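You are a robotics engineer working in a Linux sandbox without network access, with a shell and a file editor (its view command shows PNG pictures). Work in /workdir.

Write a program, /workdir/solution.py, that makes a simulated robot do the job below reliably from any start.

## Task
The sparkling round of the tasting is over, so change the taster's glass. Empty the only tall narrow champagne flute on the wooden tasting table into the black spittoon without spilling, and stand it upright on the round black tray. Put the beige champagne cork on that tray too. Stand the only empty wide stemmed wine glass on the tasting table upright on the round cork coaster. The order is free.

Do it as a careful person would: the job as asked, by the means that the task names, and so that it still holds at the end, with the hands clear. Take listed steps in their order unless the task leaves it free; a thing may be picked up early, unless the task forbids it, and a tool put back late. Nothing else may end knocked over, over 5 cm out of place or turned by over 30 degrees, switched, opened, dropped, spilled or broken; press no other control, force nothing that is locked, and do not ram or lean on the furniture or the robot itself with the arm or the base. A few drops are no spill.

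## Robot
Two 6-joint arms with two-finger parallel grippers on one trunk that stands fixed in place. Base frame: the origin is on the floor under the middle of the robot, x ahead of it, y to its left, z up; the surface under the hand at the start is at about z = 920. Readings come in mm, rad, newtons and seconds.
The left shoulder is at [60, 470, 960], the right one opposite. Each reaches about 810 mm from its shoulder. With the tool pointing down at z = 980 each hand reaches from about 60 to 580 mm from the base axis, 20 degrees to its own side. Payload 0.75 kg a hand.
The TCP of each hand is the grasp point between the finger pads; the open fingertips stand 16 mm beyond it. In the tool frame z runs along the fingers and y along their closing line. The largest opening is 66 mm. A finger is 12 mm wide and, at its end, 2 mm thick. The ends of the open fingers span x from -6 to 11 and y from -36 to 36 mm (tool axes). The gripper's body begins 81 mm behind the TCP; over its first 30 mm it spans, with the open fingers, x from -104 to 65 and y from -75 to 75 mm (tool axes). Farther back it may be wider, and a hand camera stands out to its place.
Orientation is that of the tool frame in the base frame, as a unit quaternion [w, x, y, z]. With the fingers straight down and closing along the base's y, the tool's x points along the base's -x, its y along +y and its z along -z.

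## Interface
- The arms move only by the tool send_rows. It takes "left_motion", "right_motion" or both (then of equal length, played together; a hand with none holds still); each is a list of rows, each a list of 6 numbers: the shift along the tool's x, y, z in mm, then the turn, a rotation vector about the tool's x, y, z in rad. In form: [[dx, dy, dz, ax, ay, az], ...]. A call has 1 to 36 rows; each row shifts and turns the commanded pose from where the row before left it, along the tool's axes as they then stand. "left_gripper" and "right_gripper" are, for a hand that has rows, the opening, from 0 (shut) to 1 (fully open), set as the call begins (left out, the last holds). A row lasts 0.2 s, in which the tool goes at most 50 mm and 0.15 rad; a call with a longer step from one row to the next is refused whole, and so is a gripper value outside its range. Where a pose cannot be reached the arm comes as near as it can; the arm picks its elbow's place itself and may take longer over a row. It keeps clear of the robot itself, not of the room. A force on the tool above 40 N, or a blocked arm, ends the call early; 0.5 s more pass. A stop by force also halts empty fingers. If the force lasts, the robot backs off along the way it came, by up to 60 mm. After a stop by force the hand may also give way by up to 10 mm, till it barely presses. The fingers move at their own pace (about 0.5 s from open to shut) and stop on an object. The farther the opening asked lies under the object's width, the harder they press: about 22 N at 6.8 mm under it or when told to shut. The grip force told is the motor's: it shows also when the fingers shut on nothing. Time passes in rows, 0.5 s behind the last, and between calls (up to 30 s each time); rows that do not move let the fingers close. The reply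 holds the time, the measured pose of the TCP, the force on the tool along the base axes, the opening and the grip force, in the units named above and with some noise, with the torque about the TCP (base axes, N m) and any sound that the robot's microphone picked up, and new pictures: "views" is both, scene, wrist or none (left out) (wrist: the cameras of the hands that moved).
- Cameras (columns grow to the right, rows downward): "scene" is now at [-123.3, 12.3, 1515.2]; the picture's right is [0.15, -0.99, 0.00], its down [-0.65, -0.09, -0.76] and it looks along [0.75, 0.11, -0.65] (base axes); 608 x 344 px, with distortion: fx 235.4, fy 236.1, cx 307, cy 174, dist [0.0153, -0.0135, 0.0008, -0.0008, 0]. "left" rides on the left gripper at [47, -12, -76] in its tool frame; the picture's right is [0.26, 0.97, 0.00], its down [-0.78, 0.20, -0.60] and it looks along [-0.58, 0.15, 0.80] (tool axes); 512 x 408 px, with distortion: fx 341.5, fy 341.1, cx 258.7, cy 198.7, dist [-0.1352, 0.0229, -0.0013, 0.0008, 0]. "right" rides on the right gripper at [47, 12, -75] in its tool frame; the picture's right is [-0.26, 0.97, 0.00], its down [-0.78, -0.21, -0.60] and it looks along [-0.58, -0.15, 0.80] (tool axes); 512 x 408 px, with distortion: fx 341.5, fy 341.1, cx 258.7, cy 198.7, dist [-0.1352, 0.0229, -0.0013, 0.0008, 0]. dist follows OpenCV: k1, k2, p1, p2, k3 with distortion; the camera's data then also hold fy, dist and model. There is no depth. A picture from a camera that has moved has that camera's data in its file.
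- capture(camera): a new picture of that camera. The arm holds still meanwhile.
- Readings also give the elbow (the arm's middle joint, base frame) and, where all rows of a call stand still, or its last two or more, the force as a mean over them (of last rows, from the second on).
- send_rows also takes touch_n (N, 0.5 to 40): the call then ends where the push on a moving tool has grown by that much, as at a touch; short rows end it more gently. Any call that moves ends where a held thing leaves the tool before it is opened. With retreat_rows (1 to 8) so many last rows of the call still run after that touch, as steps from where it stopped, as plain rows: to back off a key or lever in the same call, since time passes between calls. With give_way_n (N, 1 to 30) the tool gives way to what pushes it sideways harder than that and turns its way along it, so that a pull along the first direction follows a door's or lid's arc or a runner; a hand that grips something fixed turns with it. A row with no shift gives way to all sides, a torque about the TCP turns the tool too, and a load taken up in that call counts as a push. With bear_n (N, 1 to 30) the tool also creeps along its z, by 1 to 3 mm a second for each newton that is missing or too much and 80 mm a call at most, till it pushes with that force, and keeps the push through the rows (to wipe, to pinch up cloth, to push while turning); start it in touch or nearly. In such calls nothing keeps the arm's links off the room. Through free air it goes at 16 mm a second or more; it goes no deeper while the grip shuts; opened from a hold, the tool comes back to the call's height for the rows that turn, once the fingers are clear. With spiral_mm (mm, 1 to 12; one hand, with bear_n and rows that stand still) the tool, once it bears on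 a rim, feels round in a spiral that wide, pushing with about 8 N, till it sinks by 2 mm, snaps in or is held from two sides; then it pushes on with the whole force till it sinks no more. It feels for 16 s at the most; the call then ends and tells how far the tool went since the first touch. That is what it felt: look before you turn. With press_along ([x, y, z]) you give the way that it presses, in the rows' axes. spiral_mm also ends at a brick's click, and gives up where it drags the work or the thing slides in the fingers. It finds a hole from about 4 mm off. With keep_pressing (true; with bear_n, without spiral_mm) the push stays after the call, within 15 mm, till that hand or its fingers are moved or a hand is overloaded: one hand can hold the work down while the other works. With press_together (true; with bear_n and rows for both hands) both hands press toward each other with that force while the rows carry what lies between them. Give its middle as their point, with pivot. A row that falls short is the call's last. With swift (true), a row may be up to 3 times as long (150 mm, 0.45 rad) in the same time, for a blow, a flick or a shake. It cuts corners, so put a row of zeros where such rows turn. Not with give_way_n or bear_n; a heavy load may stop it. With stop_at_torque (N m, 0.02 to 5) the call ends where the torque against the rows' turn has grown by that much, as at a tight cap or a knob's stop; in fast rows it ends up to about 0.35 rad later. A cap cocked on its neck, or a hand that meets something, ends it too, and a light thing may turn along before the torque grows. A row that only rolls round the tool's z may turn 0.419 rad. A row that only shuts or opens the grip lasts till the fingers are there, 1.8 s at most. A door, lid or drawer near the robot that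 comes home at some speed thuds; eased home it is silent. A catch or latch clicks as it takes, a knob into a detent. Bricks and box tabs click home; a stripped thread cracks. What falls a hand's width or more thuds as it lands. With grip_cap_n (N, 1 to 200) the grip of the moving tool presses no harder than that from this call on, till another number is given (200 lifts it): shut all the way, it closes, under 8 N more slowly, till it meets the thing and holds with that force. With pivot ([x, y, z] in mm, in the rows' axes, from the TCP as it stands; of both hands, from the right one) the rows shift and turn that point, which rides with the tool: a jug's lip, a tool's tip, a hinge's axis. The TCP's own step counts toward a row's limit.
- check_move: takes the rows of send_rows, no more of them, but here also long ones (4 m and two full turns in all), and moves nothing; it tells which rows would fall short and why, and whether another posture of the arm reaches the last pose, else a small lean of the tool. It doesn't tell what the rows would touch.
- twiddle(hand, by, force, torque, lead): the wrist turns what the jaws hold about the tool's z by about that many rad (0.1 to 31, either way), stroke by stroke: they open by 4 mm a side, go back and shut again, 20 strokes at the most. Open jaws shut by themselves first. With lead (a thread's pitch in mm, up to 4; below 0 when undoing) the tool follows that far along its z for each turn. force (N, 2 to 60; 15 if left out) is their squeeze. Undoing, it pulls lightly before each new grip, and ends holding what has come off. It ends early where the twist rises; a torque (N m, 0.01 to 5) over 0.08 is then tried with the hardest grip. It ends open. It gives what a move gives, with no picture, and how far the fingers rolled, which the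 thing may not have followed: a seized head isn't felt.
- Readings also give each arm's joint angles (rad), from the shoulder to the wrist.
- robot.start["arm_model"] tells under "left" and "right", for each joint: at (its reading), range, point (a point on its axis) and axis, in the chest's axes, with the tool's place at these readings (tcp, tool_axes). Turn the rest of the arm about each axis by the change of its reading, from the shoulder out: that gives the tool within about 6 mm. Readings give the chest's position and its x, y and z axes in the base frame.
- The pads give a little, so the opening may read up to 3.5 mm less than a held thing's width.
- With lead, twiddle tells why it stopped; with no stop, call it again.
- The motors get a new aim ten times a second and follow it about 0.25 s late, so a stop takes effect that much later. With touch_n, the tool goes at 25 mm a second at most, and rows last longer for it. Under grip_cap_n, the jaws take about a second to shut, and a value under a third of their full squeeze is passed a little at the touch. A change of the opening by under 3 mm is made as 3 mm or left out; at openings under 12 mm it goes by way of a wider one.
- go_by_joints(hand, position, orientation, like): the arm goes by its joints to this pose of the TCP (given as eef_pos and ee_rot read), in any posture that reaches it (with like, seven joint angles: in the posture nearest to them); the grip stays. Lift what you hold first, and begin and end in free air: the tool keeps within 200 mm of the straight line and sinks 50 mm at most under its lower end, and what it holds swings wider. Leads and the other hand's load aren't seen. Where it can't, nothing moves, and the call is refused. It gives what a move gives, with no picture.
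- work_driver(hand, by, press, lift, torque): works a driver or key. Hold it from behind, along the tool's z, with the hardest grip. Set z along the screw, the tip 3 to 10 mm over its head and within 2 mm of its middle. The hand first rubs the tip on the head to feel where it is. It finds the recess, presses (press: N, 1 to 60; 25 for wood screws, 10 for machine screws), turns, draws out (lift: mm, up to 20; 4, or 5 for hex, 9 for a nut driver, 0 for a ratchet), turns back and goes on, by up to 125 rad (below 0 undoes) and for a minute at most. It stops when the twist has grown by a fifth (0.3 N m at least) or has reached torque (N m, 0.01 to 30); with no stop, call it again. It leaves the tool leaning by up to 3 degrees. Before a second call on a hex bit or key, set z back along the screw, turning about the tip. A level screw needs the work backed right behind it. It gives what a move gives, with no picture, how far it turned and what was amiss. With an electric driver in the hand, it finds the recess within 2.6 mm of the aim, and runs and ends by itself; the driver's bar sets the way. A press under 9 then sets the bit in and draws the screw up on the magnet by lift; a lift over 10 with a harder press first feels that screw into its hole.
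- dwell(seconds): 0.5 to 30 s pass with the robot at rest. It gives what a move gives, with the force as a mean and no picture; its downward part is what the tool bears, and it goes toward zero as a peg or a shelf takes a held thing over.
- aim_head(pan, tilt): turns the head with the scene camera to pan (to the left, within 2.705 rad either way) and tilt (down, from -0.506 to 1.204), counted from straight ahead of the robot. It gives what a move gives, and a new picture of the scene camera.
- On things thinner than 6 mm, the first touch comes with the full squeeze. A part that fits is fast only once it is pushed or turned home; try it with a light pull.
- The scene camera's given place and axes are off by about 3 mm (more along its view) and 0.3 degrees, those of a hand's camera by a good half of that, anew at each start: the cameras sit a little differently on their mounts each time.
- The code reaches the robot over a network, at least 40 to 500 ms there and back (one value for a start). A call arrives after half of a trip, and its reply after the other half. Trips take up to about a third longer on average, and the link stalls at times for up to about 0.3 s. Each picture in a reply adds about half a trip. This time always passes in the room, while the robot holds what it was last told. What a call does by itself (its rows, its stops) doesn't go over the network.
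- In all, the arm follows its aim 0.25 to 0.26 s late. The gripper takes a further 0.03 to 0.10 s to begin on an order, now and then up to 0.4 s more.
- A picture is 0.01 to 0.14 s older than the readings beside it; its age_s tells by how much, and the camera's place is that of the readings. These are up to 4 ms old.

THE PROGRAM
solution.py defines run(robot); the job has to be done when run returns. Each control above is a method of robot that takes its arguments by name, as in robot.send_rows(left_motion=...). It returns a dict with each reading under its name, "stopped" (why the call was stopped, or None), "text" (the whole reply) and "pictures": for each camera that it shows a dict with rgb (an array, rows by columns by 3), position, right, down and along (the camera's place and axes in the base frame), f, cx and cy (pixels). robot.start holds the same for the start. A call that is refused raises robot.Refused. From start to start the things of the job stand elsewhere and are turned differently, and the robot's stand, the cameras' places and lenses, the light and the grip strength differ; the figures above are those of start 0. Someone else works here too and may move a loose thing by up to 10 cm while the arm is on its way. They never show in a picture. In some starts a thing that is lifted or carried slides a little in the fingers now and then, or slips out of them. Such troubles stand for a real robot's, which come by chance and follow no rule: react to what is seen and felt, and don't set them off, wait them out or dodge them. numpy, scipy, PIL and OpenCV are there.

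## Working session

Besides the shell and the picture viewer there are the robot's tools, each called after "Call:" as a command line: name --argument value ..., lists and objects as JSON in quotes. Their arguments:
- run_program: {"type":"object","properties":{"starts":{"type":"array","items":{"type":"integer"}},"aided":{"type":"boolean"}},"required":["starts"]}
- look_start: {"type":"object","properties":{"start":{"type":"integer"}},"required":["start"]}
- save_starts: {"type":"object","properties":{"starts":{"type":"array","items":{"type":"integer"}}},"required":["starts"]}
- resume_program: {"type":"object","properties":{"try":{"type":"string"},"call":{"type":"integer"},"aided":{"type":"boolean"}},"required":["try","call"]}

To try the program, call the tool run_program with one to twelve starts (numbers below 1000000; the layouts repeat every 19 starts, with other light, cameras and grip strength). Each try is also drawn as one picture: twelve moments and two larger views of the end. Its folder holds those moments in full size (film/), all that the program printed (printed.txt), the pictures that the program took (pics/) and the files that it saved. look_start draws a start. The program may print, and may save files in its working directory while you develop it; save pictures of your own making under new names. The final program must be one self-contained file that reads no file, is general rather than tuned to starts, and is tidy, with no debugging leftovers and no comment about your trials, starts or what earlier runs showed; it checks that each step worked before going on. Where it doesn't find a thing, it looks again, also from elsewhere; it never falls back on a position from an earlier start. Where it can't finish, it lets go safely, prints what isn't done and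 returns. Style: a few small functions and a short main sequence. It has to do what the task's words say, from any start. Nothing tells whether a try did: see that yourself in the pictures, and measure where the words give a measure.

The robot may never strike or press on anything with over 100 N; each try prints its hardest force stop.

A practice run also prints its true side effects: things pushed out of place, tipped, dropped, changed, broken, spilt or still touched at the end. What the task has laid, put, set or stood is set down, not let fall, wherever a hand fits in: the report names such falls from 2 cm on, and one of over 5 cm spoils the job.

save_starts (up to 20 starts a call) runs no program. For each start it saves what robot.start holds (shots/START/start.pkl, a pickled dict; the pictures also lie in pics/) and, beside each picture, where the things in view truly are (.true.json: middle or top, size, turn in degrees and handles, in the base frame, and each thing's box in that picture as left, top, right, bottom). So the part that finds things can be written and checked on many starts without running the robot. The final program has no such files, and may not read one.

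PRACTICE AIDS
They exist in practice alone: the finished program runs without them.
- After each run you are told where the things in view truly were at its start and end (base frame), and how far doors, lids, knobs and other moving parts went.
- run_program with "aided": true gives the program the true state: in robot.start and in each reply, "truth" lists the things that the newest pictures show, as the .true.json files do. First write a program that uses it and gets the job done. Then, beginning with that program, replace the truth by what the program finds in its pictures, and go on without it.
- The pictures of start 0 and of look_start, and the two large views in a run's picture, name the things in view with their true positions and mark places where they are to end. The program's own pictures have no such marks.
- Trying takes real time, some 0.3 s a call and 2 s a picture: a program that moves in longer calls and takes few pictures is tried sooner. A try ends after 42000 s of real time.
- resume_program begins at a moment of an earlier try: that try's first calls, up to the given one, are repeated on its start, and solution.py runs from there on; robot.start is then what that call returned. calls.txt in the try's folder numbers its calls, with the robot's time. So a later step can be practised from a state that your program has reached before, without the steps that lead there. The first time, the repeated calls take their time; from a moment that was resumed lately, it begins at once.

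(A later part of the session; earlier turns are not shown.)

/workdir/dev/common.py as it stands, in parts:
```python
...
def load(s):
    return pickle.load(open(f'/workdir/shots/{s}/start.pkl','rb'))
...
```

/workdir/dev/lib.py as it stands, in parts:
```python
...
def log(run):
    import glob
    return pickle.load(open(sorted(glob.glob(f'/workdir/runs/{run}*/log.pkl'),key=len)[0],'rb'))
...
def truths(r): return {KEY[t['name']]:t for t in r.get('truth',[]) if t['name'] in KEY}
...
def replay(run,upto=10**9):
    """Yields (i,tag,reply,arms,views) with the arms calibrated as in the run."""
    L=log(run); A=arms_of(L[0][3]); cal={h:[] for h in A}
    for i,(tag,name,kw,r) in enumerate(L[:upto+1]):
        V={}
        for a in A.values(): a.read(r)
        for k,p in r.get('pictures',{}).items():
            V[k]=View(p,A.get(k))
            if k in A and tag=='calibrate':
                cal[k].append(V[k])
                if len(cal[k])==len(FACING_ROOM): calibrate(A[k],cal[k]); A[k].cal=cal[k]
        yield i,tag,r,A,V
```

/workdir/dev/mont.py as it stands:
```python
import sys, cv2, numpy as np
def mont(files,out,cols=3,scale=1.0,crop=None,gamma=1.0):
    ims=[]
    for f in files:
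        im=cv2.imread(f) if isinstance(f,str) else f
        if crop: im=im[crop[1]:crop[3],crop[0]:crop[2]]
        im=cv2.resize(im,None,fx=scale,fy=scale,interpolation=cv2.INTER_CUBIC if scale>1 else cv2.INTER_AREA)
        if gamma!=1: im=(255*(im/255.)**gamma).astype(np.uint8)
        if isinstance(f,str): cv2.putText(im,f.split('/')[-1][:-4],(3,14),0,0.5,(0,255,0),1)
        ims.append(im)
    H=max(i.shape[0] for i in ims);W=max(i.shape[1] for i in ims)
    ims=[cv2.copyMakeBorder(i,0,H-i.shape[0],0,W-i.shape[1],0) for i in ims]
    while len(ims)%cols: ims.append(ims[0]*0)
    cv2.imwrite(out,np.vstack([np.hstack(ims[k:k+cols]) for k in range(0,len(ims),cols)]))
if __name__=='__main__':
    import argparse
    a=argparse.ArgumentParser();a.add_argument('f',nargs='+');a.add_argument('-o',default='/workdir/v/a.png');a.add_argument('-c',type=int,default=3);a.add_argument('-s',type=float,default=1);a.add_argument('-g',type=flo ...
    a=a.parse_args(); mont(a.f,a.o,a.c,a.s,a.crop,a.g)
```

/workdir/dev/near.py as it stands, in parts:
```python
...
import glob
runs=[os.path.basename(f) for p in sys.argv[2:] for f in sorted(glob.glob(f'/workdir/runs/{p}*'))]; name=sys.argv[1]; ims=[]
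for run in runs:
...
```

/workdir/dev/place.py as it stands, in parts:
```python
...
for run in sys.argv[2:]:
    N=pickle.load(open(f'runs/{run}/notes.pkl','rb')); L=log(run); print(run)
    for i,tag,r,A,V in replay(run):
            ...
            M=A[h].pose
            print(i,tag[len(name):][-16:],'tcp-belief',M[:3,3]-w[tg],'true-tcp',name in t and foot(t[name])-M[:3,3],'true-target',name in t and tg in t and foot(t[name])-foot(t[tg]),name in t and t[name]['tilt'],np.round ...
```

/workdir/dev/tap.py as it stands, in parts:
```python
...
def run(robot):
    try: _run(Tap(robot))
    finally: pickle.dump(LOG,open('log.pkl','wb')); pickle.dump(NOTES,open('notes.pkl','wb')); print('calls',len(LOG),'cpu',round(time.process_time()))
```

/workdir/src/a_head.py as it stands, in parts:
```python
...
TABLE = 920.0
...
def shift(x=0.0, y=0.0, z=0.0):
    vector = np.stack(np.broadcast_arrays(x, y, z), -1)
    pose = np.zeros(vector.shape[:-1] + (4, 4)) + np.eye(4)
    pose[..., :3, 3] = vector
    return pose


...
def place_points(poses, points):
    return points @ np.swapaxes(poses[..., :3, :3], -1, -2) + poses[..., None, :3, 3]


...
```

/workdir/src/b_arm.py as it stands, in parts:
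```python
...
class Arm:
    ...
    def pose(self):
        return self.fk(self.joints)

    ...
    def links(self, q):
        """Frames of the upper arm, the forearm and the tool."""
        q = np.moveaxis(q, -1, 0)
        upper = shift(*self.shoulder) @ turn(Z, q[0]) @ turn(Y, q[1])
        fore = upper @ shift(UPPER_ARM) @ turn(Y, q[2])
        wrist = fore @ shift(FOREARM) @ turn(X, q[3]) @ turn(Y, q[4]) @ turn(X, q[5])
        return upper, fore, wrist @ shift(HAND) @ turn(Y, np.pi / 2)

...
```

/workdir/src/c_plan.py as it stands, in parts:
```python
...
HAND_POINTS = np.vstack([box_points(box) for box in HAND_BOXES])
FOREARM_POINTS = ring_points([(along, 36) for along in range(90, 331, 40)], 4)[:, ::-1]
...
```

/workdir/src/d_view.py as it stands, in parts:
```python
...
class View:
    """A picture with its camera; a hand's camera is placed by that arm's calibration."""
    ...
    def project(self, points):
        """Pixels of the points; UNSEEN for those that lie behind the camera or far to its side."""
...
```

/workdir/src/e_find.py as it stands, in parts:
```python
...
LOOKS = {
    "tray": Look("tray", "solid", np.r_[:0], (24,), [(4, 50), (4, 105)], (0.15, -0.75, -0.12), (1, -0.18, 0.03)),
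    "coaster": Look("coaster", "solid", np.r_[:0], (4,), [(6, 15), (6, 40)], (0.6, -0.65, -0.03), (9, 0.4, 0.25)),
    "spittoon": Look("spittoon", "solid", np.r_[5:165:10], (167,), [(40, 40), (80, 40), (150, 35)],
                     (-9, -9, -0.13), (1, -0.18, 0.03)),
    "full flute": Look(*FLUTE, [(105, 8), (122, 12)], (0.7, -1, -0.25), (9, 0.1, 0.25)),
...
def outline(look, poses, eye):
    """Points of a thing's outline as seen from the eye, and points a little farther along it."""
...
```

Call:
run_program --starts '[1,2,3,4,9,10,15,17]' --aided true

```text
start 1: the program ran to its end; ended at 630 s after 225 calls; force stops 0; side effects: none; picture: runs/018_start1/film.png
truly, at the start (base frame, mm): champagne flute middle [395.0, 118.0, 1028.0], turned -114.0 degrees; spittoon middle [612.0, 205.0, 1003.0], turned 174.0 degrees; round tray middle [560.0, -107.0, 932.0], turned -9.0 degrees; champagne cork middle [305.0, 75.0, 944.0], turned -68.0 degrees; white wine glass middle [459.0, 271.0, 1026.0], turned -1.0 degrees; coaster middle [349.0, 230.0, 923.0], turned -90.0 degrees; jar lid middle [582.0, 489.0, 981.0], turned -94.0 degrees; jar lid middle [579.0, 411.0, 981.0], turned -87.0 degrees; jar lid middle [585.0, 567.0, 981.0], turned -92.0 degrees; aroma jar middle [582.0, 489.0, 952.0], turned -94.0 degrees; aroma jar middle [579.0, 411.0, 952.0], turned -87.0 degrees; jar lid middle [581.0, 333.0, 981.0], turned -96.0 degrees; aroma jar middle [585.0, 567.0, 952.0], turned -92.0 degrees; dark chocolate middle [578.0, -379.0, 933.0], turned -157.0 degrees; jar lid middle [583.0, 645.0, 981.0], turned -101.0 degrees; aroma jar middle [581.0, 333.0, 952.0], turned -96.0 degrees
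truly, at the end (base frame, mm): champagne flute middle [547.0, -82.0, 1032.0], turned -120.0 degrees; spittoon middle [612.0, 205.0, 1003.0], turned 174.0 degrees; round tray middle [560.0, -107.0, 932.0], turned -9.0 degrees; champagne cork middle [524.0, -174.0, 948.0], turned -104.0 degrees; white wine glass middle [345.0, 227.0, 1032.0], turned -19.0 degrees; coaster middle [349.0, 230.0, 923.0], turned -90.0 degrees; jar lid middle [582.0, 489.0, 981.0], turned -94.0 degrees; jar lid middle [579.0, 411.0, 981.0], turned -87.0 degrees; jar lid middle [585.0, 567.0, 981.0], turned -92.0 degrees; jar lid middle [581.0, 333.0, 981.0], turned -96.0 degrees; aroma jar middle [582.0, 489.0, 952.0], turned -94.0 degrees; aroma jar middle [579.0, 411.0, 952.0], turned -87.0 degrees; jar lid middle [583.0, 645.0, 981.0], turned -101.0 degrees; aroma jar middle [585.0, 567.0, 952.0], turned -92.0 degrees; dark chocolate middle [578.0, -379.0, 933.0], turned -157.0 degrees; dark chocolate middle [608.0, -391.0, 933.0], turned -66.0 degrees
truly, parts that move: right table drawer slides from 0 (shut) to 340 (open) mm: 0 at the start, 0 to 0 on the way, 0 at the end; left table drawer slides from 0 (shut) to 340 (open) mm: 0 at the start, 0 to 0 on the way, 0 at the end
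S44 j4 todo full flute glass cork
  H 59 full flute l [-1.  3.  3.] t 0 w 52.7 d 9
  H 70 flute l [-2.  6. -1.] t 2 w 45.6 d 14
S111 j4 todo glass cork
S165 j4 todo cork
S226 j4 todo
Not done: nothing - not found: nothing
calls 226 cpu 36

start 2: the program ran to its end; ended at 969 s after 359 calls; force stops 0; side effects: none; picture: runs/018_start2/film.png
truly, at the start (base frame, mm): champagne flute middle [433.0, 197.0, 1028.0], turned -79.0 degrees; spittoon middle [635.0, 204.0, 1003.0], turned 22.0 degrees; round tray middle [403.0, -58.0, 932.0], turned 2.0 degrees; champagne cork middle [306.0, 169.0, 944.0], turned 172.0 degrees; white wine glass middle [424.0, 407.0, 1026.0], turned -33.0 degrees; coaster middle [287.0, 273.0, 923.0], turned -160.0 degrees; jar lid middle [560.0, 433.0, 981.0], turned -87.0 degrees; jar lid middle [564.0, 511.0, 981.0], turned -94.0 degrees; jar lid middle [562.0, 355.0, 981.0], turned -96.0 degrees; aroma jar middle [560.0, 433.0, 952.0], turned -87.0 degrees; jar lid middle [566.0, 589.0, 981.0], turned -92.0 degrees; aroma jar middle [564.0, 511.0, 952.0], turned -94.0 degrees; aroma jar middle [562.0, 355.0, 952.0], turned -96.0 degrees; aroma jar middle [566.0, 589.0, 952.0], turned -92.0 degrees; dark chocolate middle [559.0, -357.0, 933.0], turned -157.0 degrees; jar lid middle [564.0, 667.0, 981.0], turned -101.0 degrees
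truly, at the end (base frame, mm): champagne flute middle [401.0, -34.0, 1032.0], turned -88.0 degrees; spittoon middle [635.0, 204.0, 1003.0], turned 22.0 degrees; round tray middle [403.0, -59.0, 932.0], turned 2.0 degrees; champagne cork middle [420.0, -97.0, 948.0], turned 129.0 degrees; white wine glass middle [424.0, 407.0, 1026.0], turned -33.0 degrees; coaster middle [287.0, 273.0, 923.0], turned -160.0 degrees; jar lid middle [560.0, 433.0, 981.0], turned -87.0 degrees; jar lid middle [562.0, 355.0, 981.0], turned -96.0 degrees; jar lid middle [566.0, 589.0, 981.0], turned -92.0 degrees; aroma jar middle [560.0, 433.0, 952.0], turned -87.0 degrees; aroma jar middle [562.0, 355.0, 952.0], turned -96.0 degrees; aroma jar middle [566.0, 589.0, 952.0], turned -92.0 degrees; jar lid middle [564.0, 667.0, 981.0], turned -101.0 degrees; dark chocolate middle [559.0, -357.0, 933.0], turned -157.0 degrees; dark chocolate middle [589.0, -369.0, 933.0], turned -66.0 degrees; dark chocolate middle [571.0, -327.0, 933.0], turned 109.0 degrees
truly, parts that move: right table drawer slides from 0 (shut) to 340 (open) mm: 0 at the start, 0 to 0 on the way, 0 at the end; left table drawer slides from 0 (shut) to 340 (open) mm: 0 at the start, 0 to 0 on the way, 0 at the end
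S44 j3 coaster[-1.  6.] glass[-2.  5.] cork[-3.  6.] todo full flute glass cork
  H 61 cork l [-1.  5.  7.] t 1 w 29.8 d 0
S103 j3 coaster[-1.  6.] glass[-4.  5.] todo full flute glass
  H 115 full flute l [-6.  6.  4.] t 1 w 51.9 d 6
  H 119 full flute l [-6.  8.  5.] t 1 w 51.9 d 1
  H 132 flute l [-11.   7.   6.] t 1 w 51.7 d 12
S174 j2 coaster[-2.  5.] flute[-130.   20.] glass[-2.  5.] todo flute glass
Trouble: the flute is not where it was seen
S204 j2 coaster[-0.  6.] flute[-130.   26.] glass[-3.  6.] todo flute glass
Trouble: the flute is not where it was seen
S237 j2 coaster[-1.  6.] flute[-130.   20.] glass[-5.  6.] todo flute glass
Trouble: the flute is not where it was seen
S270 j2 coaster[-2.  6.] flute[-130.   19.] glass[-5.  6.] todo flute glass
Trouble: the flute is not where it was seen
S301 j3 coaster[-0.  6.] flute[-131.   18.] todo flute glass
Trouble: the flute is not where it was seen
S330 j3 coaster[-2.  6.] flute[-130.   22.] glass[-5.  6.] todo flute glass
Trouble: the flute is not where it was seen
S360 j4 coaster[-2.  5.] flute[-131.   21.] glass[-4.  5.] todo flute glass
Not done: ['flute', 'glass'] - not found: nothing
calls 360 cpu 111

start 3: the program ran to its end; ended at 582 s after 235 calls; force stops 0; side effects: none; picture: runs/018_start3/film.png
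truly, at the start (base frame, mm): champagne flute middle [337.0, 57.0, 1028.0], turned -59.0 degrees; spittoon middle [505.0, 25.0, 1003.0], turned 87.0 degrees; round tray middle [496.0, -255.0, 932.0], turned 91.0 degrees; champagne cork middle [361.0, -44.0, 944.0], turned -69.0 degrees; white wine glass middle [425.0, 258.0, 1026.0], turned -173.0 degrees; coaster middle [290.0, 190.0, 923.0], turned 61.0 degrees; jar lid middle [564.0, 498.0, 981.0], turned -101.0 degrees; jar lid middle [566.0, 420.0, 981.0], turned -92.0 degrees; aroma jar middle [564.0, 498.0, 952.0], turned -101.0 degrees; jar lid middle [564.0, 342.0, 981.0], turned -94.0 degrees; aroma jar middle [566.0, 420.0, 952.0], turned -92.0 degrees; dark chocolate middle [559.0, -526.0, 933.0], turned -157.0 degrees; dark chocolate middle [571.0, -496.0, 933.0], turned 109.0 degrees; aroma jar middle [564.0, 342.0, 952.0], turned -94.0 degrees; small dish middle [580.0, -517.0, 930.0], turned -90.0 degrees; dark chocolate middle [589.0, -538.0, 933.0], turned -66.0 degrees
truly, at the end (base frame, mm): champagne flute middle [476.0, -272.0, 1032.0], turned -55.0 degrees; spittoon middle [505.0, 25.0, 1003.0], turned 87.0 degrees; round tray middle [497.0, -255.0, 932.0], turned 91.0 degrees; champagne cork middle [510.0, -218.0, 948.0], turned -84.0 degrees; white wine glass middle [292.0, 189.0, 1032.0], turned 160.0 degrees; coaster middle [291.0, 189.0, 923.0], turned 61.0 degrees; jar lid middle [564.0, 498.0, 981.0], turned -101.0 degrees; jar lid middle [566.0, 420.0, 981.0], turned -92.0 degrees; jar lid middle [564.0, 342.0, 981.0], turned -94.0 degrees; aroma jar middle [564.0, 498.0, 952.0], turned -101.0 degrees; aroma jar middle [566.0, 420.0, 952.0], turned -92.0 degrees; dark chocolate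 middle [559.0, -526.0, 933.0], turned -157.0 degrees; aroma jar middle [564.0, 342.0, 952.0], turned -94.0 degrees; dark chocolate middle [571.0, -496.0, 933.0], turned 109.0 degrees; jar lid middle [560.0, 264.0, 981.0], turned -87.0 degrees; small dish middle [580.0, -517.0, 930.0], turned -90.0 degrees
truly, parts that move: right table drawer slides from 0 (shut) to 340 (open) mm: 0 at the start, 0 to 0 on the way, 0 at the end; left table drawer slides from 0 (shut) to 340 (open) mm: 0 at the start, 0 to 0 on the way, 0 at the end
S44 j5 todo full flute glass cork
S101 j5 todo full flute cork
  H 115 cork r [ 5.  4. -1.] t 5 w 28.1 d 0
  H 119 cork r [ 6.  4. -2.] t 5 w 28.1 d 0
S161 j5 todo full flute
  H 180 full flute r [ 5. -7.  1.] t 1 w 52.1 d 10
  H 183 full flute r [ 7. -6.  1.] t 4 w 52.1 d 2
  H 196 flute r [ 4. -7. -1.] t 3 w 51.9 d 2
S236 j5 todo
Not done: nothing - not found: nothing
calls 236 cpu 55

start 4: the program ran to its end; ended at 694 s after 280 calls; force stops 0; side effects: none; picture: runs/018_start4/film.png
truly, at the start (base frame, mm): champagne flute middle [368.0, 220.0, 1028.0], turned -20.0 degrees; spittoon middle [687.0, 243.0, 1003.0], turned -88.0 degrees; round tray middle [515.0, -79.0, 932.0], turned -167.0 degrees; champagne cork middle [296.0, 41.0, 944.0], turned 164.0 degrees; white wine glass middle [495.0, 214.0, 1026.0], turned -99.0 degrees; coaster middle [292.0, 384.0, 923.0], turned 135.0 degrees; jar lid middle [560.0, 440.0, 981.0], turned -87.0 degrees; jar lid middle [564.0, 518.0, 981.0], turned -94.0 degrees; jar lid middle [562.0, 362.0, 981.0], turned -96.0 degrees; aroma jar middle [560.0, 440.0, 952.0], turned -87.0 degrees; aroma jar middle [564.0, 518.0, 952.0], turned -94.0 degrees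; jar lid middle [566.0, 596.0, 981.0], turned -92.0 degrees; aroma jar middle [562.0, 362.0, 952.0], turned -96.0 degrees; tumbler middle [570.0, -580.0, 966.0], turned -90.0 degrees; aroma jar middle [566.0, 596.0, 952.0], turned -92.0 degrees; dark chocolate middle [559.0, -350.0, 933.0], turned -157.0 degrees
truly, at the end (base frame, mm): champagne flute middle [542.0, -50.0, 1032.0], turned -47.0 degrees; spittoon middle [687.0, 243.0, 1003.0], turned -88.0 degrees; round tray middle [515.0, -79.0, 932.0], turned -167.0 degrees; champagne cork middle [458.0, -116.0, 948.0], turned 135.0 degrees; white wine glass middle [293.0, 390.0, 1032.0], turned -44.0 degrees; coaster middle [294.0, 386.0, 923.0], turned 134.0 degrees; jar lid middle [560.0, 440.0, 981.0], turned -87.0 degrees; jar lid middle [564.0, 518.0, 981.0], turned -94.0 degrees; jar lid middle [562.0, 362.0, 981.0], turned -96.0 degrees; jar lid middle [566.0, 596.0, 981.0], turned -92.0 degrees; aroma jar middle [560.0, 440.0, 952.0], turned -87.0 degrees; aroma jar middle [564.0, 518.0, 952.0], turned -94.0 degrees; tumbler middle [570.0, -580.0, 966.0], turned -90.0 degrees; aroma jar middle [562.0, 362.0, 952.0], turned -96.0 degrees; aroma jar middle [566.0, 596.0, 952.0], turned -92.0 degrees; dark chocolate middle [559.0, -350.0, 933.0], turned -157.0 degrees
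truly, parts that move: left table drawer slides from 0 (shut) to 340 (open) mm: 0 at the start, 0 to 0 on the way, 0 at the end; right table drawer slides from 0 (shut) to 340 (open) mm: 0 at the start, 0 to 0 on the way, 0 at the end
S44 j3 tray[-5. -6.] todo full flute glass cork
  H 55 full flute l [-2. -4. -0.] t 0 w 52.4 d 11
  H 73 flute l [-3. -0.  1.] t 1 w 52.0 d 8
S112 j3 todo glass cork
S169 j4 todo cork
  H 184 cork r [-6.  1. -0.] t 0 w 27.9 d 0
S228 j3 glass[-1.  5.] todo glass
S281 j3 glass[-0.  5.] todo
Not done: nothing - not found: nothing
calls 281 cpu 49

start 9: the program ran to its end; ended at 991 s after 304 calls; force stops 0; side effects: none; picture: runs/018_start9/film.png
truly, at the start (base frame, mm): champagne flute middle [412.0, -190.0, 1028.0], turned 5.0 degrees; spittoon middle [579.0, -156.0, 1003.0], turned -173.0 degrees; round tray middle [536.0, -426.0, 932.0], turned -167.0 degrees; champagne cork middle [255.0, -464.0, 944.0], turned -24.0 degrees; white wine glass middle [448.0, 68.0, 1026.0], turned 26.0 degrees; coaster middle [300.0, -123.0, 923.0], turned -4.0 degrees; jar lid middle [564.0, 276.0, 981.0], turned -101.0 degrees; aroma jar middle [564.0, 276.0, 952.0], turned -101.0 degrees; jar lid middle [566.0, 198.0, 981.0], turned -92.0 degrees; right table drawer middle [464.0, -628.0, 799.0], slid to 0.0 (shut 0.0, open 340.0); dark chocolate middle [571.0, -718.0, 933.0], turned 109.0 degrees; aroma jar middle [566.0, 198.0, 952.0], turned -92.0 degrees; dark chocolate middle [559.0, -748.0, 933.0], turned -157.0 degrees
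truly, at the end (base frame, mm): champagne flute middle [412.0, -190.0, 1028.0], turned 5.0 degrees; spittoon middle [579.0, -156.0, 1003.0], turned -173.0 degrees; round tray middle [536.0, -426.0, 932.0], turned -167.0 degrees; champagne cork middle [255.0, -464.0, 944.0], turned -24.0 degrees; white wine glass middle [448.0, 68.0, 1026.0], turned 26.0 degrees; coaster middle [300.0, -123.0, 923.0], turned -4.0 degrees; jar lid middle [564.0, 276.0, 981.0], turned -101.0 degrees; aroma jar middle [564.0, 276.0, 952.0], turned -101.0 degrees; jar lid middle [566.0, 198.0, 981.0], turned -92.0 degrees
truly, parts that move: right table drawer slides from 0 (shut) to 340 (open) mm: 0 at the start, 0 to 0 on the way, 0 at the end; left table drawer slides from 0 (shut) to 340 (open) mm: 0 at the start, 0 to 0 on the way, 0 at the end
S44 j5 fallen cork[  4. 356.] todo full flute glass fallen cork
Trouble: the fallen cork is not where it was seen
S74 j5 fallen cork[-40. 402.] todo full flute glass fallen cork
Trouble: the fingers missed the fallen cork
S105 j5 fallen cork[-40. 397.] todo full flute glass fallen cork
Trouble: the fingers missed the fallen cork
S137 j5 fallen cork[-40. 397.] todo full flute glass fallen cork
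Trouble: the fingers missed the fallen cork
S175 j5 fallen cork[-40. 401.] todo full flute glass fallen cork
Trouble: the fingers missed the fallen cork
S208 j5 fallen cork[-40. 402.] todo full flute glass fallen cork
Trouble: the fingers missed the fallen cork
S240 j5 fallen cork[-40. 399.] todo full flute glass fallen cork
Trouble: the fingers missed the fallen cork
S272 j5 fallen cork[-40. 397.] todo full flute glass fallen cork
Trouble: the fingers missed the fallen cork
S305 j5 fallen cork[-40. 403.] todo full flute glass fallen cork
Not done: ['full flute', 'glass', 'fallen cork'] - not found: nothing
calls 305 cpu 201

start 10: the program crashed; ended at 404 s after 153 calls; force stops 1, the hardest at 45 N; side effects: none; picture: runs/018_start10/film.png
truly, at the start (base frame, mm): champagne flute middle [336.0, 131.0, 1028.0], turned 61.0 degrees; spittoon middle [641.0, 234.0, 1003.0], turned 170.0 degrees; round tray middle [473.0, -85.0, 932.0], turned -90.0 degrees; champagne cork middle [418.0, 94.0, 944.0], turned -168.0 degrees; white wine glass middle [363.0, 390.0, 1026.0], turned -104.0 degrees; coaster middle [408.0, 262.0, 923.0], turned 76.0 degrees; jar lid middle [560.0, 436.0, 981.0], turned -87.0 degrees; jar lid middle [564.0, 514.0, 981.0], turned -94.0 degrees; jar lid middle [562.0, 358.0, 981.0], turned -96.0 degrees; aroma jar middle [560.0, 436.0, 952.0], turned -87.0 degrees; jar lid middle [566.0, 592.0, 981.0], turned -92.0 degrees; aroma jar middle [564.0, 514.0, 952.0], turned -94.0 degrees; aroma jar middle [562.0, 358.0, 952.0], turned -96.0 degrees; tumbler middle [570.0, -580.0, 966.0], turned -90.0 degrees; aroma jar middle [566.0, 592.0, 952.0], turned -92.0 degrees; dark chocolate middle [559.0, -354.0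, 933.0], turned -157.0 degrees
truly, at the end (base frame, mm): champagne flute middle [451.0, -90.0, 1032.0], turned 50.0 degrees; spittoon middle [641.0, 234.0, 1003.0], turned 170.0 degrees; round tray middle [473.0, -85.0, 932.0], turned -90.0 degrees; champagne cork middle [418.0, 94.0, 944.0], turned -168.0 degrees; white wine glass middle [347.0, 379.0, 1026.0], turned -72.0 degrees; coaster middle [408.0, 262.0, 923.0], turned 76.0 degrees; jar lid middle [560.0, 436.0, 981.0], turned -87.0 degrees; jar lid middle [564.0, 514.0, 981.0], turned -94.0 degrees; aroma jar middle [560.0, 436.0, 952.0], turned -87.0 degrees; jar lid middle [562.0, 358.0, 981.0], turned -96.0 degrees; aroma jar middle [562.0, 358.0, 952.0], turned -96.0 degrees; jar lid middle [566.0, 592.0, 981.0], turned -92.0 degrees; aroma jar middle [566.0, 592.0, 952.0], turned -92.0 degrees; left table drawer middle [465.0, 432.0, 799.0], slid to 0.0 (shut 0.0, open 340.0); jar lid middle [564.0, 670.0, 981.0], turned -101.0 degrees; aroma jar middle [564.0, 670.0, 952.0], turned -101.0 degrees
truly, parts that move: left table drawer slides from 0 (shut) to 340 (open) mm: 0 at the start, 0 to 0 on the way, 0 at the end; right table drawer slides from 0 (shut) to 340 (open) mm: 0 at the start, 0 to 0 on the way, 0 at the end
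S63 j4 todo full flute glass cork
  H 77 full flute l [-6.  0.  4.] t 0 w 52.5 d 11
  H 81 full flute l [-4. -3.  1.] t 4 w 52.5 d 9
  H 96 flute l [-7.  1.  4.] t 1 w 52.5 d 8
calls 154 cpu 48
Traceback (most recent call last):
  File "solution.py", line 960, in run
    try: _run(Tap(robot))
         ~~~~^^^^^^^^^^^^
  File "solution.py", line 904, in run
    world = survey(arms, world)
  File "solution.py", line 943, in outer
    out=inner(*a); after(out,*a); return out
  File "solution.py", line 757, in survey
    views += [view for arm in arms for view in views_from(arm, postures)] + [scene_view(arms)]
                                               ~~~~~~~~~~^^^^^^^^^^^^^^^
  File "solution.py", line 587, in views_from
    arm.park(1)
    ~~~~~~~~^^^
  File "solution.py", line 212, in park
    self.swing(PARKED[self.branch])
    ~~~~~~~~~~^^^^^^^^^^^^^^^^^^^^^
  File "solution.py", line 208, in swing
    self.follow(np.linspace(self.joints, joints, 30)[1:])
    ~~~~~~~~~~~^^^^^^^^^^^^^^^^^^^^^^^^^^^^^^^^^^^^^^^^^^
  File "solution.py", line 199, in follow
    self.drive(np.vstack([self.joints, path]), pace)
    ~~~~~~~~~~^^^^^^^^^^^^^^^^^^^^^^^^^^^^^^^^^^^^^^
  File "solution.py", line 195, in drive
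    self.send(np.array(rows[first:first + 36]).tolist())
    ~~~~~~~~~^^^^^^^^^^^^^^^^^^^^^^^^^^^^^^^^^^^^^^^^^^^
  File "solution.py", line 175, in send
    raise Trouble(f"the {self.name} arm was stopped: {reply['stopped']}")
<run_path>.Trouble: the left arm was stopped: stopped in row 2 (left hand): the force on the tool passed its limit at 45 N (the readings are from after the stop); the commanded pose is now the measured one

start 15: the program ran to its end; ended at 541 s after 222 calls; force stops 0; side effects: none; picture: runs/018_start15/film.png
truly, at the start (base frame, mm): champagne flute middle [352.0, 185.0, 1028.0], turned 30.0 degrees; spittoon middle [649.0, 157.0, 1003.0], turned 102.0 degrees; round tray middle [523.0, -120.0, 932.0], turned -90.0 degrees; champagne cork middle [317.0, -7.0, 944.0], turned 31.0 degrees; white wine glass middle [519.0, 325.0, 1026.0], turned -94.0 degrees; coaster middle [370.0, 317.0, 923.0], turned -177.0 degrees; jar lid middle [614.0, 479.0, 981.0], turned -94.0 degrees; jar lid middle [610.0, 401.0, 981.0], turned -87.0 degrees; jar lid middle [616.0, 557.0, 981.0], turned -92.0 degrees; aroma jar middle [614.0, 479.0, 952.0], turned -94.0 degrees; aroma jar middle [610.0, 401.0, 952.0], turned -87.0 degrees; jar lid middle [612.0, 323.0, 981.0], turned -96.0 degrees; aroma jar middle [616.0, 557.0, 952.0], turned -92.0 degrees; dark chocolate middle [609.0, -389.0, 933.0], turned -157.0 degrees; jar lid middle [614.0, 635.0, 981.0], turned -101.0 degrees; aroma jar middle [612.0, 323.0, 952.0], turned -96.0 degrees
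truly, at the end (base frame, mm): champagne flute middle [570.0, -63.0, 1032.0], turned 9.0 degrees; spittoon middle [649.0, 157.0, 1003.0], turned 102.0 degrees; round tray middle [524.0, -120.0, 932.0], turned -90.0 degrees; champagne cork middle [474.0, -121.0, 948.0], turned 22.0 degrees; white wine glass middle [371.0, 318.0, 1032.0], turned -100.0 degrees; coaster middle [372.0, 316.0, 923.0], turned -177.0 degrees; jar lid middle [614.0, 479.0, 981.0], turned -94.0 degrees; jar lid middle [610.0, 401.0, 981.0], turned -87.0 degrees; jar lid middle [616.0, 557.0, 981.0], turned -92.0 degrees; jar lid middle [612.0, 323.0, 981.0], turned -96.0 degrees; jar lid middle [614.0, 635.0, 981.0], turned -101.0 degrees; aroma jar middle [610.0, 401.0, 952.0], turned -87.0 degrees; aroma jar middle [616.0, 557.0, 952.0], turned -92.0 degrees; dark chocolate middle [609.0, -389.0, 933.0], turned -157.0 degrees; dark chocolate middle [621.0, -359.0, 933.0], turned 109.0 degrees; dark chocolate middle [639.0, -401.0, 933.0], turned -66.0 degrees
truly, parts that move: left table drawer slides from 0 (shut) to 340 (open) mm: 0 at the start, 0 to 0 on the way, 0 at the end; right table drawer slides from 0 (shut) to 340 (open) mm: 0 at the start, 0 to 0 on the way, 0 at the end
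S44 j3 tray[-4. -8.] coaster[ 6. -1.] full flute[5. 2.] cork[6. 2.] todo full flute glass cork
  H 73 flute l [-3. -3.  2.] t 2 w 52.6 d 8
S114 j3 tray[-4. -7.] coaster[ 6. -1.] flute[ 7. -0.] cork[6. 2.] todo glass cork
  H 125 glass l [ 6. -3.  3.] t 0 w 5.8 d 0
  H 127 glass l [ 6. -3.  2.] t 1 w 5.8 d 0
S167 j4 tray[-4. -7.] coaster[5. 0.] flute[4. 4.] cork[6. 2.] todo cork
  H 179 cork r [ 6. -3.  1.] t 6 w 28.1 d 0
  H 183 cork r [ 5. -5. -0.] t 5 w 28.1 d 0
S223 j4 tray[-4. -7.] coaster[6. 0.] flute[ 7. -3.] glass[6. 0.] cork[6. 3.] todo
Not done: nothing - not found: nothing
calls 223 cpu 43

start 17: the program ran to its end; ended at 639 s after 220 calls; force stops 0; side effects: none; picture: runs/018_start17/film.png
truly, at the start (base frame, mm): champagne flute middle [389.0, 155.0, 1028.0], turned -158.0 degrees; spittoon middle [584.0, 261.0, 1003.0], turned 4.0 degrees; round tray middle [469.0, -65.0, 932.0], turned -95.0 degrees; champagne cork middle [282.0, 150.0, 944.0], turned -52.0 degrees; white wine glass middle [419.0, 312.0, 1026.0], turned 161.0 degrees; coaster middle [285.0, 290.0, 923.0], turned -162.0 degrees; jar lid middle [519.0, 461.0, 981.0], turned -87.0 degrees; jar lid middle [523.0, 539.0, 981.0], turned -94.0 degrees; jar lid middle [521.0, 383.0, 981.0], turned -96.0 degrees; aroma jar middle [519.0, 461.0, 952.0], turned -87.0 degrees; aroma jar middle [523.0, 539.0, 952.0], turned -94.0 degrees; aroma jar middle [521.0, 383.0, 952.0], turned -96.0 degrees; jar lid middle [525.0, 617.0, 981.0], turned -92.0 degrees; aroma jar middle [525.0, 617.0, 952.0], turned -92.0 degrees; dark chocolate middle [518.0, -329.0, 933.0], turned -157.0 degrees; dark chocolate middle [548.0, -341.0, 933.0], turned -66.0 degrees
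truly, at the end (base frame, mm): champagne flute middle [493.0, -66.0, 1032.0], turned -173.0 degrees; spittoon middle [584.0, 261.0, 1003.0], turned 4.0 degrees; round tray middle [469.0, -65.0, 932.0], turned -95.0 degrees; champagne cork middle [404.0, -22.0, 948.0], turned -63.0 degrees; white wine glass middle [296.0, 294.0, 1032.0], turned 160.0 degrees; coaster middle [286.0, 290.0, 923.0], turned -162.0 degrees; jar lid middle [519.0, 461.0, 981.0], turned -87.0 degrees; jar lid middle [523.0, 539.0, 981.0], turned -94.0 degrees; jar lid middle [521.0, 383.0, 981.0], turned -96.0 degrees; jar lid middle [525.0, 617.0, 981.0], turned -92.0 degrees; aroma jar middle [523.0, 539.0, 952.0], turned -94.0 degrees; aroma jar middle [521.0, 383.0, 952.0], turned -96.0 degrees; aroma jar middle [525.0, 617.0, 952.0], turned -92.0 degrees; jar lid middle [523.0, 695.0, 981.0], turned -101.0 degrees; dark chocolate middle [518.0, -329.0, 933.0], turned -157.0 degrees; dark chocolate middle [548.0, -341.0, 933.0], turned -66.0 degrees
truly, parts that move: right table drawer slides from 0 (shut) to 340 (open) mm: 0 at the start, 0 to 0 on the way, 0 at the end; left table drawer slides from 0 (shut) to 340 (open) mm: 0 at the start, 0 to 0 on the way, 0 at the end
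S44 j3 spittoon[-8. -1.] full flute[-6. -1.] glass[-8.  0.] cork[-6.  1.] todo full flute glass cork
  H 56 full flute l [-14.  -3.   5.] t 1 w 52.9 d 11
  H 58 full flute l [-13.  -5.   2.] t 3 w 52.9 d 3
  H 71 flute l [-17.  -1.   6.] t 2 w 52.7 d 10
S111 j3 spittoon[-7. -1.] glass[-7. -0.] cork[-6.  0.] todo glass cork
S169 j3 spittoon[-7. -1.] glass[-7. -0.] todo glass
  H 180 glass l [-9. -3.  1.] t 0 w 7.0 d 0
  H 182 glass l [-10.  -4.   1.] t 0 w 7.0 d 0
S221 j3 spittoon[-7. -1.] glass[-7.  0.] todo
Not done: nothing - not found: nothing
calls 221 cpu 45
```

```bash
cd /workdir; python3 - <<'E'
import sys; sys.path.insert(0,'dev')
from lib import *
np.set_printoptions(precision=0,suppress=True,linewidth=200)
L=log('018_start10')
for i,tag,r,A,V in replay('018_start10'):
    if i>=110 or 24<i<36:
        for h in A:
            if h+'_motion' in L[i][2] and not V: print(i,tag[-22:],h[0],len(L[i][2][h+'_motion']),np.degrees(A[h].joints),A[h].pose[:3,3],np.round(r[h+'_wrist_force']),(r['stopped'] or '')[:30], 'glass' in truths(r) and truths(r)['glass']['centre'])
print(L[-1][3]['text'][:600])
E
```

```text
25 survey l 33 [  15. -126.   95.   -0.   48.  160.] [ 320.  541. 1304.] [ 6. -0. 12.]  [363.0, 390.0, 1026.0]
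27 survey l 6 [  -7. -124.   95.    2.   48.  159.] [ 337.  444. 1296.] [-3.  1.  6.]  [363.0, 390.0, 1026.0]
29 survey l 6 [ -24. -125.   95.   -1.   48.  161.] [ 307.  355. 1300.] [ 4.  1. -5.]  [363.0, 390.0, 1026.0]
31 survey l 6 [ -46. -119.   92.    1.   45.  159.] [ 277.  253. 1304.] [ -3.   6. -12.]  [363.0, 390.0, 1026.0]
33 survey/park l 33 [   1. -106.   77.   -2.   75.    1.] [ 377.  469. 1256.] [ -8.  -0. -14.]  [363.0, 390.0, 1026.0]
34 survey r 33 [ -15. -126.   95.   -0.   48. -160.] [ 320. -540. 1303.] [ 5.  1. 10.]  [363.0, 390.0, 1026.0]
110 flute set_down/lower l 3 [-67. -41.  63. -65. -47.  58.] [ 439.  -87. 1055.] [ 2. -3.  7.]  [363.0, 390.0, 1026.0]
111 flute set_down/lower l 3 [-67. -41.  63. -64. -47.  57.] [ 438.  -86. 1054.] [ 2. -2.  8.]  [363.0, 390.0, 1026.0]
112 flute set_down/lower l 3 [-67. -41.  63. -64. -47.  57.] [ 439.  -86. 1055.] [-8. 18.  3.]  [363.0, 390.0, 1026.0]
113 set_down/withdraw/grip l 4 [-67. -41.  63. -64. -47.  56.] [ 438.  -86. 1054.] [ 0. -1.  1.]  [363.0, 390.0, 1026.0]
114 lute set_down/withdraw l 21 [-75. -60.  62. -86. -49.  87.] [ 361.  -52. 1225.] [-0. -2. -8.]  [363.0, 390.0, 1026.0]
115 set_down/withdraw/park l 23 [  -1. -108.  110.   -2.  -33.    2.] [ 434.  467. 1345.] [13. -1.  6.]  [363.0, 390.0, 1026.0]
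116 set_down/withdraw/park l 23 [   0. -107.  101.  -15.   -2.   15.] [ 464.  473. 1314.] [-10.  -2. -11.]  [363.0, 390.0, 1026.0]
117 survey l 36 [   8. -116.  125.  -11.  -45.  155.] [ 379.  544. 1302.] [13.  2.  2.]  [363.0, 390.0, 1026.0]
118 survey l 1 [   8. -116.  125.  -12.  -45.  158.] [ 378.  545. 1298.] [14.  0.  3.]  [363.0, 390.0, 1026.0]
120 survey l 27 [   6.  -89.  112.  -12. -105.  147.] [ 363.  538. 1342.] [-13.   0.  -2.]  [363.0, 390.0, 1026.0]
122 survey l 36 [   6.  -89.  112.  -12. -105.  147.] [ 363.  538. 1342.] [-12.  -1.  -3.]  [363.0, 390.0, 1026.0]
123 survey l 7 [  4. -89. 124.  -3. -99. 152.] [ 396.  505. 1273.] [11.  1. -2.]  [363.0, 390.0, 1026.0]
125 survey l 36 [   4.  -85.  120.   -6. -105.  152.] [ 396.  516. 1280.] [-12.  -1.   2.]  [363.0, 390.0, 1026.0]
126 survey l 3 [   4.  -85.  125.   -3. -105.  154.] [ 397.  501. 1256.] [8. 1. 0.]  [363.0, 390.0, 1026.0]
128 survey/park l 36 [   3.  -85.  125.   -3. -105.  155.] [ 398.  500. 1255.] [ 3. -1.  1.]  [363.0, 390.0, 1026.0]
129 survey/park l 6 [   1.  -85.  124.   -6. -105.  144.] [ 400.  497. 1259.] [-13.   1.   2.]  [363.0, 390.0, 1026.0]
130 survey/park l 36 [   1.  -85.  124.   -6. -105.  146.] [ 400.  496. 1259.] [-9. -1.  1.]  [363.0, 390.0, 1026.0]
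131 survey/park l 16 [  -1.  -85.  124.  -10. -105.  143.] [ 399.  498. 1257.] [2. 1. 2.]  [363.0, 390.0, 1026.0]
132 survey r 33 [ -15. -125.   95.    0.   48. -160.] [ 323. -542. 1300.] [ 4. -2.  8.]  [363.0, 390.0, 1026.0]
134 survey r 6 [   6. -124.   95.   -1.   48. -160.] [ 338. -444. 1296.] [-3. -2.  3.]  [363.0, 390.0, 1026.0]
136 survey r 6 [  27. -126.   95.   -2.   48. -159.] [ 303. -353. 1300.] [2. 4. 7.]  [363.0, 390.0, 1026.0]
138 survey r 6 [  45. -119.   92.   -1.   45. -159.] [ 280. -251. 1302.] [-3. -7. -9.]  [363.0, 390.0, 1026.0]
140 survey/park r 33 [  -2. -106.   77.    3.   74.   -2.] [ 378. -468. 1256.] [-5.  1. -8.]  [363.0, 390.0, 1026.0]
142 survey l 36 [   1.  -85.  124.   -6. -105.  144.] [ 399.  497. 1258.] [-6. -2. -3.]  [363.0, 390.0, 1026.0]
143 survey l 16 [   4. -124.  151.   -8.  -47.  155.] [ 342.  511. 1144.] [16.  2. -2.]  [360.0, 388.0, 1026.0]
145 survey l 27 [   0.  -76.  144.  -10. -105.  149.] [ 404.  506. 1100.] [-11.   2.   8.]  [362.0, 386.0, 1027.0]
147 survey l 36 [   0.  -76.  144.  -10. -105.  149.] [ 405.  506. 1100.] [-9.  0.  6.]  [362.0, 386.0, 1027.0]
148 survey l 7 [ -11.  -84.  160.  -15. -107.  156.] [ 335.  469. 1073.] [23.  3. 19.]  [347.0, 379.0, 1026.0]
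150 survey l 36 [ -11.  -84.  160.  -15. -107.  155.] [ 334.  469. 1073.] [22. -1. 17.]  [347.0, 379.0, 1026.0]
151 survey l 6 [ -18.  -92.  164.  -19. -101.  161.] [ 313.  457. 1073.] [28.  3.  9.]  [347.0, 379.0, 1026.0]
153 survey/park l 36 [ -18.  -91.  165.  -20. -104.  159.] [ 310.  459. 1073.] [ -1.  -2. -12.] stopped in row 2 (left hand):  [347.0, 379.0, 1026.0]
clock: 403.8
left_eef_pos: [310.3, 462.7, 1069.7]
left_ee_rot: [0.164, 0.496, 0.145, 0.84]
left_wrist_force: [-1.0, -1.9, -12.1]
left_moment: [-0.27, -0.37, 0.24]
left_width: 65.9
left_grip_force: 0.2
left_joint angles: [0.304, -0.206, 0.0, 3.074, 0.358, -1.799, -2.773]
left_elbow: [57.0, 471.0, 1266.0]
left hand out of reach, approached as far as the arm can: row 1 (row 1: joint 3, 5 at its end (1 is at the shoulder); short by 25.0 mm and 0.105 rad)
right_eef_pos: [373.5, -469.1, 1255.6]
right_ee_rot: [0.369, 0.018, 0.929, 0.024]
right_wrist_force: [-2.3, -0.7, -4.5]
right_moment: [0.07, -0.3
```

View /workdir/runs/018_start10/film.png

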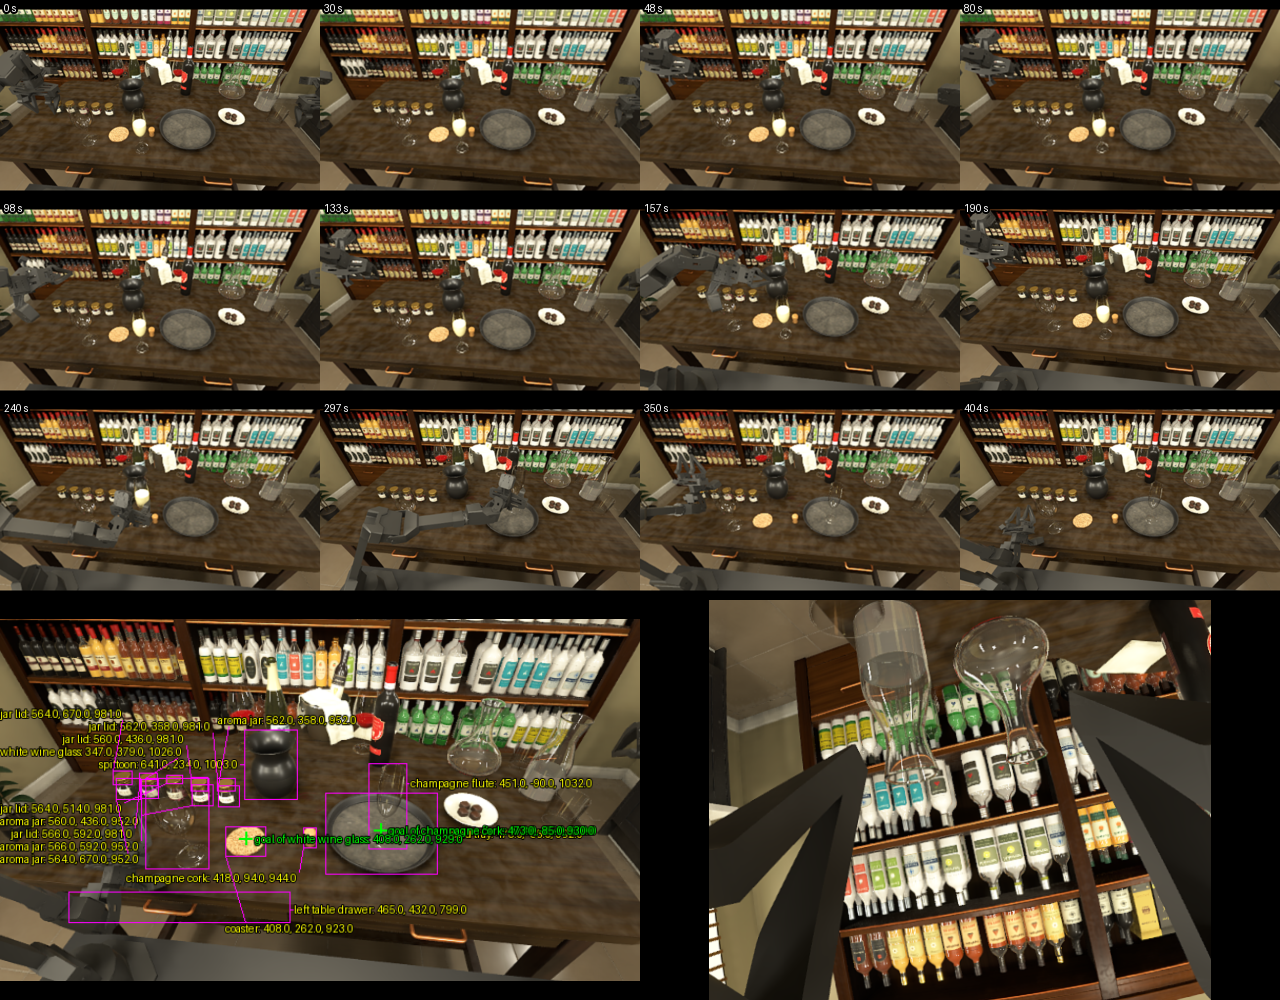

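```bash
cd /workdir; cat > dev/surv.py <<'E'
from lib import *
import glob
def surveys(run):
    """Yields (call, views, known, truth, jars, arms) for each survey of a logged run."""
    N={n[0]-1:n for n in pickle.load(open(f'/workdir/runs/{run}/notes.pkl','rb'))}; views=[]; T={}; J={}
    for i,tag,r,A,V in replay(run):
        T.update(truths(r))
        for t in r.get('truth',[]):
            if t['name'] in('jar lid','aroma jar'): J[round(t['centre'][1]/20)]=np.r_[t['centre'][:2],TABLE]
        if tag=='survey':
            for k,v in V.items():
                if k=='scene':
                    hid=[]
                    for _,fore,hand in (a.links(a.joints) for a in A.values()): hid+=[place_points(fore,FOREARM_POINTS),place_points(hand,HAND_POINTS)]
                    v=View(r['pictures'][k],hiding=hid)
                views.append(v)
        if i in N: yield i,views,N[i][1],dict(T),list(J.values()),A,N[i][2]; views=[]
def runs(*pats): return [os.path.basename(f) for p in pats for f in sorted(glob.glob(f'/workdir/runs/{p}*')) if os.path.exists(f+'/notes.pkl')]
E
python3 - <<'E'
import sys; sys.path.insert(0,'dev')
from surv import *
print(log('018_start10')[116][3]['text'][:900].split('left_elbow')[1][:400])
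ims=[]
for run,k in(('018_start2',2),('018_start9',0)):
    for n,(i,views,known,T,J,A,W) in enumerate(surveys(run)):
        if n==k:
            for v in views:
                im=(255*(v.rgb[:,:,::-1]/255.)**.8).astype(np.uint8).copy()
                for name in('flute','fallen cork'):
                    if name in W:
                        for q in v.project(next(outline(LOOKS[name],shift(*W[name])[None],v.pose[:3,3]))[0]): cv2.circle(im,tuple(q.astype(int).tolist()),1,(0,0,255),-1)
                ims.append(im)
            break
mont([ims[i] for i in(1,2,3,5,6,7,8,13,14,15,16,17)],'v/a.png',4,.72)
E
```

```text
: [-31.0, 468.9, 1252.0]
left hand out of reach, approached as far as the arm can: row 8 (row 8: the arm can't take that pose from this posture; short by 4.0 mm and 0.052 rad)
right_eef_pos: [365.4, -471.9, 1264.8]
right_ee_rot: [0.378, 0.026, 0.925, 0.013]
right_wrist_force: [1.1, 0.1, -0.5]
right_moment: [-0.02, 0.02, 0.03]
right_width: 65.9
right_grip_force: 0.1
right_joint angles: [-0.017, -0.
```

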